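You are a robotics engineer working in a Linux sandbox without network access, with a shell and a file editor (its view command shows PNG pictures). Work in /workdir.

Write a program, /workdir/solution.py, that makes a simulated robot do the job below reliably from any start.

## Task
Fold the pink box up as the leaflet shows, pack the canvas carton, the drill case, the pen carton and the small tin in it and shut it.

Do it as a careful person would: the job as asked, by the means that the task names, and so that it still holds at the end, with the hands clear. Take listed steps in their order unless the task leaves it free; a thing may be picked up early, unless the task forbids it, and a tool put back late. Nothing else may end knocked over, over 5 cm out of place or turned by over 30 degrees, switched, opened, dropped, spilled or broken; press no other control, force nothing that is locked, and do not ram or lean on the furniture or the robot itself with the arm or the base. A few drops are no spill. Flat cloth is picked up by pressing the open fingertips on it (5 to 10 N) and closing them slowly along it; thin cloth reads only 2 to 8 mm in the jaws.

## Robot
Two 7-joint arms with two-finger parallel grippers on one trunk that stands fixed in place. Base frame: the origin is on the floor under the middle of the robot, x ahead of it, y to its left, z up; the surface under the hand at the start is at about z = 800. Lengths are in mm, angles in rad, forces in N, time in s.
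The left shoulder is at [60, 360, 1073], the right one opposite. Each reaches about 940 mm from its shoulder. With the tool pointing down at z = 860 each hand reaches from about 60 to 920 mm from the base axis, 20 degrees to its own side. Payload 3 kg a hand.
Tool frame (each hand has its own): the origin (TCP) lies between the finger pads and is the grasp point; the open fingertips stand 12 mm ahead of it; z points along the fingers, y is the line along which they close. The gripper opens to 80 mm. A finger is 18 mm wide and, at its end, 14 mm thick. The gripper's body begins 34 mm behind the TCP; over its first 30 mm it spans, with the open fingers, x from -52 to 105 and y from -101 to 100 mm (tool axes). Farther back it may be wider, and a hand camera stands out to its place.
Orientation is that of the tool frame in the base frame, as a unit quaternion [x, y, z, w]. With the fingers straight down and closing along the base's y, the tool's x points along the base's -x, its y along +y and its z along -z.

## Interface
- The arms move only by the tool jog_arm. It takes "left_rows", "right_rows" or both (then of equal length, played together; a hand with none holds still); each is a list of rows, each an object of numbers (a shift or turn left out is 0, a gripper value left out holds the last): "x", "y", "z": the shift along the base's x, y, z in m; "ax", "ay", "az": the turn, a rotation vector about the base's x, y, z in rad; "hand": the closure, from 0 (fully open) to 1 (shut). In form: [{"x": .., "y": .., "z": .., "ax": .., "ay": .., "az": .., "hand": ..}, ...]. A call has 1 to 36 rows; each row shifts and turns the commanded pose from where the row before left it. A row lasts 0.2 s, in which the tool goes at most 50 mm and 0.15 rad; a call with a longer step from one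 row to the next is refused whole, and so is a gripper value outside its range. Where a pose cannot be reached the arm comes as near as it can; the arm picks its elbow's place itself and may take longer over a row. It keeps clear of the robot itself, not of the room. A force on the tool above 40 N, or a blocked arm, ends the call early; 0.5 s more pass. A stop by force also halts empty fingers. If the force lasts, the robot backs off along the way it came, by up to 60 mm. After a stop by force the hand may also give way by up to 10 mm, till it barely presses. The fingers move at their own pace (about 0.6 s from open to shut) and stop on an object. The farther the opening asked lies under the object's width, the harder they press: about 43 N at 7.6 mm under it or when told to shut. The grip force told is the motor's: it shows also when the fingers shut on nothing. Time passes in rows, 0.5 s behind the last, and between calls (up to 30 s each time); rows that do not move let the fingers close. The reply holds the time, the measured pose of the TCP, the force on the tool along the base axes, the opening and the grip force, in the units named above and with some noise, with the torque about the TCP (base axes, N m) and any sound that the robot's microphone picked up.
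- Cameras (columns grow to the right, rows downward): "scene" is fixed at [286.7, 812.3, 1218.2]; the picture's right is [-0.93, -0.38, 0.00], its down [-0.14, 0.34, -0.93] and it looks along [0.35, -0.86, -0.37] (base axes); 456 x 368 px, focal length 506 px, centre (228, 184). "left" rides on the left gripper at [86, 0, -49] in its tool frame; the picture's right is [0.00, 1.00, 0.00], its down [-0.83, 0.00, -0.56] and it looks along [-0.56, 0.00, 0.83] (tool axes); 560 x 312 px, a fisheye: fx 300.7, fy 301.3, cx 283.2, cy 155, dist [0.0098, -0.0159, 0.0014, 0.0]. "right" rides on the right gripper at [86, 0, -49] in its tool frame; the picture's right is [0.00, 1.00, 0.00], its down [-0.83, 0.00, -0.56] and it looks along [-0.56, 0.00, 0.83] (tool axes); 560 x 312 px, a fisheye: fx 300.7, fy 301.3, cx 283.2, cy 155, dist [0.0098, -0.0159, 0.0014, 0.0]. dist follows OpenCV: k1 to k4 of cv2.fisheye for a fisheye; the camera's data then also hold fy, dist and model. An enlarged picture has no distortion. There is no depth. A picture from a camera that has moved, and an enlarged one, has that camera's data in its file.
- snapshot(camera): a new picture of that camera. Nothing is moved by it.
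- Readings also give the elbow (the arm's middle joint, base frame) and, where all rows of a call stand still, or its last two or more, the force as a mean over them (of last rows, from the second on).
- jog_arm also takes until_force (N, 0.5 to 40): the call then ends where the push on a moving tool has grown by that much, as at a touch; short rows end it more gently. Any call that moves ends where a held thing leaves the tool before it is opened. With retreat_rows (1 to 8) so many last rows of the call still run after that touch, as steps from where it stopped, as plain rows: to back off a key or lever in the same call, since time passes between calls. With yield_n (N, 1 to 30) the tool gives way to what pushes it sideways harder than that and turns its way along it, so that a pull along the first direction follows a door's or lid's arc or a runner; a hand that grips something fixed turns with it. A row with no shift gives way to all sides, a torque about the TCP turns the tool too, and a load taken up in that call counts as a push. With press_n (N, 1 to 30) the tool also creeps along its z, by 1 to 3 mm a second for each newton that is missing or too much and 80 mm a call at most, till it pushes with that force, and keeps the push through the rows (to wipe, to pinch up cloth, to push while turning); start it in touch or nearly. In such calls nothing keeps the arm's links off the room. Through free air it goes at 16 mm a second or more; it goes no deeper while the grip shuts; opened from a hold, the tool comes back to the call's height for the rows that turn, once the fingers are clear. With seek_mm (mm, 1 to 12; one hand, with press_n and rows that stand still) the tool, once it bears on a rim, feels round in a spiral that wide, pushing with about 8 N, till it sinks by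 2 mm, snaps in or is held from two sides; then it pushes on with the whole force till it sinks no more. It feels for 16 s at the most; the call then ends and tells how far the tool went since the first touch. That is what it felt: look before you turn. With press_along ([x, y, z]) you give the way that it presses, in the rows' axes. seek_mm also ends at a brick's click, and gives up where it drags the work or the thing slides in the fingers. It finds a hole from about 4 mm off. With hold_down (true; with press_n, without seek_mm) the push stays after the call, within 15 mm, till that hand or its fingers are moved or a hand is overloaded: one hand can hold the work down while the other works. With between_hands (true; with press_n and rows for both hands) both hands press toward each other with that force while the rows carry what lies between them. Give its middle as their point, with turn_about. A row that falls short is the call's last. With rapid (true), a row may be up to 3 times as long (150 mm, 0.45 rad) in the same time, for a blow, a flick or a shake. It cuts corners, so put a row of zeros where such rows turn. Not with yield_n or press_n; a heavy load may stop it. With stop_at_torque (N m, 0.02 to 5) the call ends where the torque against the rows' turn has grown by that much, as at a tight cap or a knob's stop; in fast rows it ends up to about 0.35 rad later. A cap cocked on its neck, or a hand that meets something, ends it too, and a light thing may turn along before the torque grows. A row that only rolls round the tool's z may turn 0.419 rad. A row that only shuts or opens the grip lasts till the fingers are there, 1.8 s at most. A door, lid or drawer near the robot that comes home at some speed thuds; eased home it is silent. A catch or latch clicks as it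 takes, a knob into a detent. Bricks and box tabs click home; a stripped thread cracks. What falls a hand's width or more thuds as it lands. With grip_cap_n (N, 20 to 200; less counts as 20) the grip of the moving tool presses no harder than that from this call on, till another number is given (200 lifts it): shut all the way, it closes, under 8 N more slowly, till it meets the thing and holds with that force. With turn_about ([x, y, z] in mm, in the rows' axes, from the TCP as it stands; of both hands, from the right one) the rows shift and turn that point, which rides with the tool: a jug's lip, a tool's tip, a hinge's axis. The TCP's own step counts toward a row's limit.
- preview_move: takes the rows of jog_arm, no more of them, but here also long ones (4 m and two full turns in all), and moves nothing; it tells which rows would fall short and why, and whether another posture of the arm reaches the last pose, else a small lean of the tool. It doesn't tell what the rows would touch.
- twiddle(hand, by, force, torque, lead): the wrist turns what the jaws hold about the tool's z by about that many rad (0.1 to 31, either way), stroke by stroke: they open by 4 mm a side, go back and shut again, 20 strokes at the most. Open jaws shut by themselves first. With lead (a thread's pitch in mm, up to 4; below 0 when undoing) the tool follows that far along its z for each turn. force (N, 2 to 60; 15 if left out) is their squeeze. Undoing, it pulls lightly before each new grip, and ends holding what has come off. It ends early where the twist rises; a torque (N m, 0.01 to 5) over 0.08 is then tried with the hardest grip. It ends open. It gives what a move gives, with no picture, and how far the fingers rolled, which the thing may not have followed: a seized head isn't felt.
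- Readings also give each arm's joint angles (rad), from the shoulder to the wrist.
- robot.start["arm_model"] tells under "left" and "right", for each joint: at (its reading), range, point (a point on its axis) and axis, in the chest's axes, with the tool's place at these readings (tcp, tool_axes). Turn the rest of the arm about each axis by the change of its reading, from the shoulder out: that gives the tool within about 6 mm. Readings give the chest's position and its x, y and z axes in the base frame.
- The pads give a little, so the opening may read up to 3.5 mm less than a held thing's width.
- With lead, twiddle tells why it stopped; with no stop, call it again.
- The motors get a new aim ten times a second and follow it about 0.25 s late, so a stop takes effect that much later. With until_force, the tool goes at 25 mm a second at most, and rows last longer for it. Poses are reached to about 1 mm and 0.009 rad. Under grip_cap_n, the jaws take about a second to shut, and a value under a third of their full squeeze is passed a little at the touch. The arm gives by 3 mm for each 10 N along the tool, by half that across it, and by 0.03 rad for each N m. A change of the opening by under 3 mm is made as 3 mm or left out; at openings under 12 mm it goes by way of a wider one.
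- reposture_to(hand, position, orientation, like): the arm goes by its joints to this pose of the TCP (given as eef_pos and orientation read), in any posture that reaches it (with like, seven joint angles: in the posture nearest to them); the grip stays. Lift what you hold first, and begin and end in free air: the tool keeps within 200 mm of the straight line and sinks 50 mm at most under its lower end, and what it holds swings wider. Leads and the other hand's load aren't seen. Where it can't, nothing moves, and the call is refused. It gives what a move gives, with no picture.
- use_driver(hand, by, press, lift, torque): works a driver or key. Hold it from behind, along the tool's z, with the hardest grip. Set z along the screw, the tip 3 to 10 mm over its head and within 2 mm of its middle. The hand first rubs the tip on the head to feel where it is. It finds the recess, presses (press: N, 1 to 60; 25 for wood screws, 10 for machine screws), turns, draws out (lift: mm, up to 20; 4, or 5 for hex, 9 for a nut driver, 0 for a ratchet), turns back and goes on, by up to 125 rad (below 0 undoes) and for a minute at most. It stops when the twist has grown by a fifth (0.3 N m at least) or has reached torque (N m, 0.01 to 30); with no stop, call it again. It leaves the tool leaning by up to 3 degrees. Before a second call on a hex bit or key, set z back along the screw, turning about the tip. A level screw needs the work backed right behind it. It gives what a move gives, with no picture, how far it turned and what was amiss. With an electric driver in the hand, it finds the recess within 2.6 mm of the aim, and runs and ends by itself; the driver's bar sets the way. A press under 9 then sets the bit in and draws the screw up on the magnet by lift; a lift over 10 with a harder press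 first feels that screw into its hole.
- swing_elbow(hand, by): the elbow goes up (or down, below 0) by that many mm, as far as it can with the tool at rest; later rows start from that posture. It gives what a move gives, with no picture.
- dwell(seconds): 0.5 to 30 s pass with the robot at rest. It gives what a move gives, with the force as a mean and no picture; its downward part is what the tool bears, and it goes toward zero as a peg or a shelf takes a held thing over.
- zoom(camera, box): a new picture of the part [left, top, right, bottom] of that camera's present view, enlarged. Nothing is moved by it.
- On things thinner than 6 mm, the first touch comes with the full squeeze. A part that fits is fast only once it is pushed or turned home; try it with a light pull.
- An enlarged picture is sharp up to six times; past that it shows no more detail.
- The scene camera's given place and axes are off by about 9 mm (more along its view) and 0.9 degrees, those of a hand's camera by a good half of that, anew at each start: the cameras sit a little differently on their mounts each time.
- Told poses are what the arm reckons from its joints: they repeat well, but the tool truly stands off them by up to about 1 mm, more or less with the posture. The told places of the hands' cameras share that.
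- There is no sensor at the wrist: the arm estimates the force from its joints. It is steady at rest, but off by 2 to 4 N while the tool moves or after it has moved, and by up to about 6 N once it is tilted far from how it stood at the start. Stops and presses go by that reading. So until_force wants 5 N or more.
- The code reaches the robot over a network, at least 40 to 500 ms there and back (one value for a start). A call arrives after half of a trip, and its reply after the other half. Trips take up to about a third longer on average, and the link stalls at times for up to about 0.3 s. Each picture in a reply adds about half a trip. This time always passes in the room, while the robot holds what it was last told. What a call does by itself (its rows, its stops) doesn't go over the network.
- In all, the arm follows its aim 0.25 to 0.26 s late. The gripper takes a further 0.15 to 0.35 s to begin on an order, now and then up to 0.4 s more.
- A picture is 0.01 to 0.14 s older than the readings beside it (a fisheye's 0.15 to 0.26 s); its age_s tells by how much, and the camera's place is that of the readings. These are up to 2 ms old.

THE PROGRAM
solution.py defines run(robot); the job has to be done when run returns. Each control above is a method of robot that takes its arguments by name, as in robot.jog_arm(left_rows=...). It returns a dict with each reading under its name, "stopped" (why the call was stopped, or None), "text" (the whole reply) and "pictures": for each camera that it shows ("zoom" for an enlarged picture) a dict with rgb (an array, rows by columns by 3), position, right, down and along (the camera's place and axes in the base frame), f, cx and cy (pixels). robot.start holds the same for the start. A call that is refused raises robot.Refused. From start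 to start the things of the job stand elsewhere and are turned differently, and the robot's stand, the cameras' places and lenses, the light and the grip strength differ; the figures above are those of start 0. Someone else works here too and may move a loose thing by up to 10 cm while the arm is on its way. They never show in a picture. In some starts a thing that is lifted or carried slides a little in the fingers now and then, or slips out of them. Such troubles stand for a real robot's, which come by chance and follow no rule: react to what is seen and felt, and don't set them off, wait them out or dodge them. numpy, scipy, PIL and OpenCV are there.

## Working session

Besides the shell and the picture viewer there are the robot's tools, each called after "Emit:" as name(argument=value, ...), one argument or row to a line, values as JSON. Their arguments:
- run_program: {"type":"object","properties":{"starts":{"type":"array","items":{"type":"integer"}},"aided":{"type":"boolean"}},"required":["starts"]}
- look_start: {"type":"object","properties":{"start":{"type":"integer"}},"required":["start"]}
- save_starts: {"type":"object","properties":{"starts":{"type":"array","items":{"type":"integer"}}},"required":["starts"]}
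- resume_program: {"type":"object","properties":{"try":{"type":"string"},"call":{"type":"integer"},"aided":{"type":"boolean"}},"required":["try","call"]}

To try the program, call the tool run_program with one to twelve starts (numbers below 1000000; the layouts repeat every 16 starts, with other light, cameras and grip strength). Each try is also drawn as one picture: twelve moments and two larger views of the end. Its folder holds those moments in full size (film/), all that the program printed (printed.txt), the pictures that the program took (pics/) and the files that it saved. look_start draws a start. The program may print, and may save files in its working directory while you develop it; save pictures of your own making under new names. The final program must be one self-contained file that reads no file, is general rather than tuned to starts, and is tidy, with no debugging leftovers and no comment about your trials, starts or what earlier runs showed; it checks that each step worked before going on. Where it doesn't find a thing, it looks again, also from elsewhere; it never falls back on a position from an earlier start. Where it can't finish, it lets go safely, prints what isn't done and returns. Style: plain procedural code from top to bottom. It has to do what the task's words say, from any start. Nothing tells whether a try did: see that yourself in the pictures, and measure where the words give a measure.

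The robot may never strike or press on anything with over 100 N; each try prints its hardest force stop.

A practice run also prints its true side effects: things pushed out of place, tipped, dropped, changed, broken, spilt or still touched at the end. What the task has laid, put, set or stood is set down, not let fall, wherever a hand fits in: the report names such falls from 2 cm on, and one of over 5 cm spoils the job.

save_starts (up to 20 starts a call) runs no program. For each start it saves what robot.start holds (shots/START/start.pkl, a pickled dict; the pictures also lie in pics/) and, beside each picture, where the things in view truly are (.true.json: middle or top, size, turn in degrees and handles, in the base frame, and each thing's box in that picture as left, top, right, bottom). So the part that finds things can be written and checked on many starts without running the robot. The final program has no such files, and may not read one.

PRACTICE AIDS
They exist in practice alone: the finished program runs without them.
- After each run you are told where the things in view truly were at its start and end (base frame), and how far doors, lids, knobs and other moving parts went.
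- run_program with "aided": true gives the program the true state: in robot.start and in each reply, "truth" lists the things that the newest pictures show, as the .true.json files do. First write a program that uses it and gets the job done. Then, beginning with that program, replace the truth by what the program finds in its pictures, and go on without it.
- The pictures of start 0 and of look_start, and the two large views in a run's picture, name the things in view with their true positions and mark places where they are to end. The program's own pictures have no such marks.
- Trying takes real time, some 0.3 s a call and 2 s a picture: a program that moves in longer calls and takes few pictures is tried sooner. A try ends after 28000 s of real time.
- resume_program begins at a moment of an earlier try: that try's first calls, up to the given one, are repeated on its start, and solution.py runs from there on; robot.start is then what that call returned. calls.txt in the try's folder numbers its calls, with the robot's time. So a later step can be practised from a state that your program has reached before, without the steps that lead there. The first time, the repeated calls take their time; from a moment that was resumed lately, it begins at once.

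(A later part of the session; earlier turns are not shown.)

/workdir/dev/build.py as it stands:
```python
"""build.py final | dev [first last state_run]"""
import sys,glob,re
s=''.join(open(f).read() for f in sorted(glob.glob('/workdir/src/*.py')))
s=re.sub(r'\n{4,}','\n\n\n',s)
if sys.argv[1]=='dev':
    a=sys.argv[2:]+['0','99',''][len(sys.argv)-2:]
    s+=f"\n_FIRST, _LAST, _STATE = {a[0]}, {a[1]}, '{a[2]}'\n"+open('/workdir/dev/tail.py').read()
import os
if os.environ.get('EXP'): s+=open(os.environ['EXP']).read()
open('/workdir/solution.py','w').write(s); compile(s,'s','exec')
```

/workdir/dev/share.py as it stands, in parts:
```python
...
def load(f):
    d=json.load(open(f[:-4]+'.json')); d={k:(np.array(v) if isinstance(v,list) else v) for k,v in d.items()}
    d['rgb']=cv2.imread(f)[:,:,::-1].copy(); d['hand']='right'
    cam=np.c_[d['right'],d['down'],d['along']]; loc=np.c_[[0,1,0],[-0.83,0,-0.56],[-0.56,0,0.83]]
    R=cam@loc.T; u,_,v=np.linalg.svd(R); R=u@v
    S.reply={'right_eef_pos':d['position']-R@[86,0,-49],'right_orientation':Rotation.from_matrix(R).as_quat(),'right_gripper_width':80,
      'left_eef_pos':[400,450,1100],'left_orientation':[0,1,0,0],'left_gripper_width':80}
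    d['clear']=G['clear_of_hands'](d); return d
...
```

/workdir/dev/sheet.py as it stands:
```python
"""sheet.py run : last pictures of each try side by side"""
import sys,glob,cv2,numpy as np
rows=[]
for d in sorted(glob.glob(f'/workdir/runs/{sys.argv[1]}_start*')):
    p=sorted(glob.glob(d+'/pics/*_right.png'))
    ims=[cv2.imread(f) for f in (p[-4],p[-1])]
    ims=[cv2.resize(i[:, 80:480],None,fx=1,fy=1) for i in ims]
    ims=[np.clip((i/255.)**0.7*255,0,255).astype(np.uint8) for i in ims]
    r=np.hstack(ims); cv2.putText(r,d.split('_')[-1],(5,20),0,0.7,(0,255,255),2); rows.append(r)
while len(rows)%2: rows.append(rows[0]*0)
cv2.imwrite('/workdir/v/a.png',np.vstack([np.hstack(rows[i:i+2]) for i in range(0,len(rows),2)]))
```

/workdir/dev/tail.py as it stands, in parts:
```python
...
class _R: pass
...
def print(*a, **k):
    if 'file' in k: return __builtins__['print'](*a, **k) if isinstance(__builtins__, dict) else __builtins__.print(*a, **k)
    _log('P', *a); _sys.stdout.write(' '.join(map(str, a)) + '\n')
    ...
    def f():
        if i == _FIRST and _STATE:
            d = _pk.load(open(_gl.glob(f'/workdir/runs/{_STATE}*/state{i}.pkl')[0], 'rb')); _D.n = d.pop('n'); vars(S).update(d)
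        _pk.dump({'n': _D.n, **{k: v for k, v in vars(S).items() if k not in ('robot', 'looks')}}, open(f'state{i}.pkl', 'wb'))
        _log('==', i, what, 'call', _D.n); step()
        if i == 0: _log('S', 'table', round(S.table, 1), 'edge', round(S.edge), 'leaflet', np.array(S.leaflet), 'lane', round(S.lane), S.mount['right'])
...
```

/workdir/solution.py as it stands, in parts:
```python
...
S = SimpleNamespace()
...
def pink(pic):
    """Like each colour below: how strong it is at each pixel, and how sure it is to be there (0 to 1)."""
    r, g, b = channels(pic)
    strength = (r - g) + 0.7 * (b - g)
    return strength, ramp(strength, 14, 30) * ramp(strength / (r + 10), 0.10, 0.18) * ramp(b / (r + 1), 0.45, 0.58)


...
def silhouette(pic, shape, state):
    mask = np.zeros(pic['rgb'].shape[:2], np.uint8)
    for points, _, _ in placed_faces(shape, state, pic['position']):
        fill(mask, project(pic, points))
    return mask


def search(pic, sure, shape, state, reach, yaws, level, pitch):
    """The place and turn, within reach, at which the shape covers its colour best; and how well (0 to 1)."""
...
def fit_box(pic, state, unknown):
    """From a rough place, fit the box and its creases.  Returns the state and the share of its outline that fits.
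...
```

```bash
cd /workdir && cat dev/tail.py && cat > dev/exp_fb.py <<'E'


_new_find_box = find_box
def _old_find_box(pic, guesses, unknown):
    sure = pink(pic)[1]
    votes = (2 * sure - 1) * pic['clear']
    state = max(guesses, key=lambda guess: np.sum(votes * silhouette(pic, box_faces, guess)))
    near, score = search(pic, sure, box_faces, state, (18, 18), state['yaw'] + np.arange(-4, 5, 2), 3, 3)
    a = fit_box(pic, near, unknown)
    if score < 0.8 * pic['clear'][silhouette(pic, box_faces, near) > 0].mean():
        far, far_score = search(pic, sure, box_faces, state, (150, 150), state['yaw'] + np.arange(-45, 46, 3), 3, 4)
        if far_score > score + 0.04:
            return fit_box(pic, far, unknown), a
    return a, a
_fb = []
def find_box(pic, guesses, unknown):
    import inspect, pickle
    who = [f.function for f in inspect.stack()[2:5]]
    new = _new_find_box(pic, guesses, unknown)
    old, near = _old_find_box(pic, guesses, unknown)
    t = [t for t in S.reply.get('truth', []) if t['name'] == 'pink box']
    _fb.append(dict(who=who, pic=pic, guesses=guesses, unknown=unknown, mount={h: m.copy() for h, m in S.mount.items()}, table=S.table, new=new, old=old, near=near, truth=t))
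    pickle.dump(_fb, open('fb.pkl', 'wb'))
    return new
E
EXP=dev/exp_fb.py python dev/build.py dev && tail -30 solution.py | head -5
```

```text
# ======================= DEV TAIL =======================
import pickle as _pk, traceback as _tb, glob as _gl, sys as _sys
np.set_printoptions(precision=1, suppress=True, linewidth=200)
_D = SimpleNamespace(n=0, T={}, pics=[], last={})
def _log(*a):
    with open('log.txt', 'a') as f: print(*a, file=f)
_TN = {'left side': 'left wall', 'right side': 'right wall', 'left lid wing': 'left wing', 'right lid wing': 'right wing', 'lid flap': 'flap'}
def _ab(n): return {'front wall': 'FW', 'back wall': 'BW', 'left wing': 'lwg', 'right wing': 'rwg', 'flap': 'flap', 'lid': 'lid'}.get(n, ''.join(w[0] for w in n.split()))
def _wrapcall(robot, name):
    f = getattr(robot, name)
    def g(**k):
        r = f(**k); _D.n += 1
        if r.get('truth') and r.get('pictures'):
            _D.last = {_TN.get(t['name'].replace('pink box ', ''), t['name'].replace('pink box ', '')): t for t in r['truth']}; _D.T.update(_D.last)
        if name in ('jog_arm', 'reposture_to', 'swing_elbow'):
            fr = _sys._getframe(1); who = []
            while fr and len(who) < 2:
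                if fr.f_code.co_name not in ('move', 'shift', 'set_jaws', 'g', '<lambda>', 'attempt'): who.append(fr.f_code.co_name)
                fr = fr.f_back
            extra = [l[:150] for l in r['text'].split('\n') if not l.startswith(('time_s', 'left_', 'right_', 'chest', 'left joints', 'right joints', 'stops so far')) and l.strip()]
            s = ''
            for h in HANDS:
                if h + '_rows' in k or k.get('hand') == h:
                    p = np.array(r[h + '_eef_pos']); s += f" {h[0]} {in_box(p) if hasattr(S, 'box') else p} F {np.array(r[h + '_wrist_force'])} w {r[h + '_gripper_width']} J [{' '.join('%.2f' % q for q in r[h + '_joint angles'])}]"
            _log('!' if extra else '#', _D.n, '<'.join(who), s, *extra)
        return r
    return g
class _R: pass
_take = take_picture
def take_picture(hand):
    pic = _take(hand); _D.pics.append(dict(n=_D.n, pic=pic, truth=_D.last, mount={h: S.mount[h].copy() for h in HANDS}, box=dict(getattr(S, 'box', {})), table=S.table)); return pic
_find_box = find_box
def find_box(pic, guesses, unknown):
    st, cover = _find_box(pic, guesses, unknown); _D.pics[-1].update(args=(guesses, unknown), result=dict(st))
    s = f"@ {_D.n} {pic['hand'][0]} box {st['x']:.1f},{st['y']:.1f},{st['yaw']:.1f} cov {cover:.2f}"
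    t = _D.last.get('pink box')
    if t: s += f" err {st['x'] - t['centre'][0]:.1f},{st['y'] - t['centre'][1]:.1f},{wrap(st['yaw'] - t['yaw'] - 180):.1f}"
    for n in PANELS:
        if n != 'floor' and (n in unknown or (n in _D.last and abs(_D.last[n]['now'] - st[n]) > 4)):
            s += f" {_ab(n)}={st[n]:.0f}" + (f"({_D.last[n]['now']:.0f})" if n in _D.last else '')
    _log(s); return st, cover
_find_item = find_item
_find_fallen = find_fallen
def find_fallen(pics, name, near):
    global find_item
    keep, find_item = find_item, _find_item
    r = _find_fallen(pics, name, near); find_item = keep; t = _D.T.get(name)
    _D.pics[-1].update(fallen=(name, near))
    _log('F', _D.n, name, '-' if r is None else f"{in_box(np.r_[place_of(r), S.table + r['z']] + rz(r['yaw']) @ ry(r['pitch']) @ UP * ITEMS[name].height / 2)} yaw {r['yaw']:.0f} pitch {r['pitch']:.0f} s {r['score']:.2f}",
         '' if not t else f"truth {in_box(np.array(t['centre'], float))} yaw {t['yaw']} tilt {t['tilt']}")
    return r
def find_item(pic, name, near, reach, z=0., least=0.48):
    r = _find_item(pic, name, near, reach, z, least); t = _D.last.get(name)
    _log('i', _D.n, pic['hand'][0], name, '-' if r is None else f"{r['x']:.0f},{r['y']:.0f},{r['yaw']:.0f} s {r['score']:.2f}",
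         '' if not t else f"truth {t['centre']}" if r is None else f"err {r['x'] - t['centre'][0]:.1f},{r['y'] - t['centre'][1]:.1f},{wrap(r['yaw'] - t['yaw'], 180):.0f} z {t['centre'][2]} tilt {t['tilt']}")
    return r
def print(*a, **k):
    if 'file' in k: return __builtins__['print'](*a, **k) if isinstance(__builtins__, dict) else __builtins__.print(*a, **k)
    _log('P', *a); _sys.stdout.write(' '.join(map(str, a)) + '\n')
def _stage(i, what, step):
    def f():
        if i == _FIRST and _STATE:
            d = _pk.load(open(_gl.glob(f'/workdir/runs/{_STATE}*/state{i}.pkl')[0], 'rb')); _D.n = d.pop('n'); vars(S).update(d)
        _pk.dump({'n': _D.n, **{k: v for k, v in vars(S).items() if k not in ('robot', 'looks')}}, open(f'state{i}.pkl', 'wb'))
        _log('==', i, what, 'call', _D.n); step()
        if i == 0: _log('S', 'table', round(S.table, 1), 'edge', round(S.edge), 'leaflet', np.array(S.leaflet), 'lane', round(S.lane), S.mount['right'])
    return what, f
STEPS = [_stage(i, *s) for i, s in enumerate(STEPS)][_FIRST:_LAST + 1]
_run = run
def run(robot):
    r = _R(); r.start, r.Refused = robot.start, robot.Refused
    for n in ('jog_arm', 'snapshot', 'reposture_to', 'dwell', 'zoom', 'preview_move', 'swing_elbow'): setattr(r, n, _wrapcall(robot, n))
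    try: _run(r)
    except Exception: _log(_tb.format_exc())
    _pk.dump({'n': _D.n, **{k: v for k, v in vars(S).items() if k not in ('robot', 'looks')}}, open(f'state{_LAST + 1}.pkl', 'wb'))
    _log('== end call', _D.n)
    for p in _D.pics: p['pic']['clear'] = p['pic']['clear'].astype(np.uint8)
    _pk.dump(_D.pics, open('pics.pkl', 'wb'))
    try: _run(r)
    except Exception: _log(_tb.format_exc())
    _pk.dump({'n': _D.n, **{k: v for k, v in vars(S).items() if k not in ('robot', 'looks')}}, open(f'state{_LAST + 1}.pkl', 'wb'))
    _log('== end call', _D.n)
    for p in _D.pics: p['pic']['clear'] = p['pic']['clear'].astype(np.uint8)
```

```bash
cd /workdir && rm dev/exp_fb.py && python dev/build.py final && cat > dev/regress.py <<'E'
import glob,pickle,numpy as np,sys
from multiprocessing import Pool
G={}; exec(open('/workdir/solution.py').read(),G); S=G['S']
O={}; exec(open('/workdir/dev/solution_final4.py').read(),O)
def one(f):
    out=[]
    try: P=pickle.load(open(f,'rb'))
    except Exception as e: return out
    for p in P:
        if 'args' not in p: continue
        t=p['truth'].get('pink box') if p['truth'] else None
        pic=dict(p['pic'],clear=p['pic']['clear'].astype(np.float32)); r=[]
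        try:
          for M in (O,G):
            M['S'].mount={h:m.copy() for h,m in p['mount'].items()}; M['S'].table=p['table']
            r.append(M['find_box'](pic,*p['args']))
        except KeyError: continue
        err=[np.hypot(s['x']-t['centre'][0],s['y']-t['centre'][1]) if t else np.nan for s,_ in r]
        d=max(abs(r[0][0][k]-r[1][0][k]) for k in r[0][0])
        out.append((f.split('/')[-2],p['n'],list(p['args'][1]),r[0][1],r[1][1],*err,d))
    return out
if __name__=='__main__':
    fs=[f for f in sorted(glob.glob('/workdir/runs/0*/pics.pkl')) if int(f.split('/')[-2][:3])>=int(sys.argv[1])]
    print(len(fs))
    R=sum(Pool(4).map(one,fs),[]); pickle.dump(R,open('/workdir/dev/reg.pkl','wb'))
    print(len(R),'fits; differing',sum(r[-1]>0.5 for r in R))
    for r in R:
        if r[-1]>1.5 or r[4]<0.6: print(r[0],r[1],r[2],'share %.2f -> %.2f  err %.1f -> %.1f  diff %.1f'%r[3:])
E
nproc; OMP_NUM_THREADS=1 OPENBLAS_NUM_THREADS=1 timeout 570 python dev/regress.py 52 | cut -c1-200 | head -90
```

```text
2
39multiprocessing.pool.RemoteTraceback: 
"""
Traceback (most recent call last):
  File "/workdir/dev/regress.py", line 16, in one
    r.append(M['find_box'](pic,*p['args']))
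             ~~~~~~~~~~~~~^^^^^^^^^^^^^^^^
TypeError: find_box() takes 3 positional arguments but 4 were given
"""

The above exception was the direct cause of the following exception:

Traceback (most recent call last):
  File "/workdir/dev/regress.py", line 25, in <module>
    R=sum(Pool(4).map(one,fs),[]); pickle.dump(R,open('/workdir/dev/reg.pkl','wb'))
          ~~~~~~~~~~~^^^^^^^^
TypeError: find_box() takes 3 positional arguments but 4 were given
```

```bash
cd /workdir && sed -i "s/if 'args' not in p: continue/if 'args' not in p or len(p['args'])!=2: continue/; s/Pool(4)/Pool(2)/" dev/regress.py && OMP_NUM_THREADS=1 OPENBLAS_NUM_THREADS=1 timeout 570 python dev/regress.py 52 2>&1 | cut -c1-200 | head -90
```

```text
39
626 fits; differing 0
```

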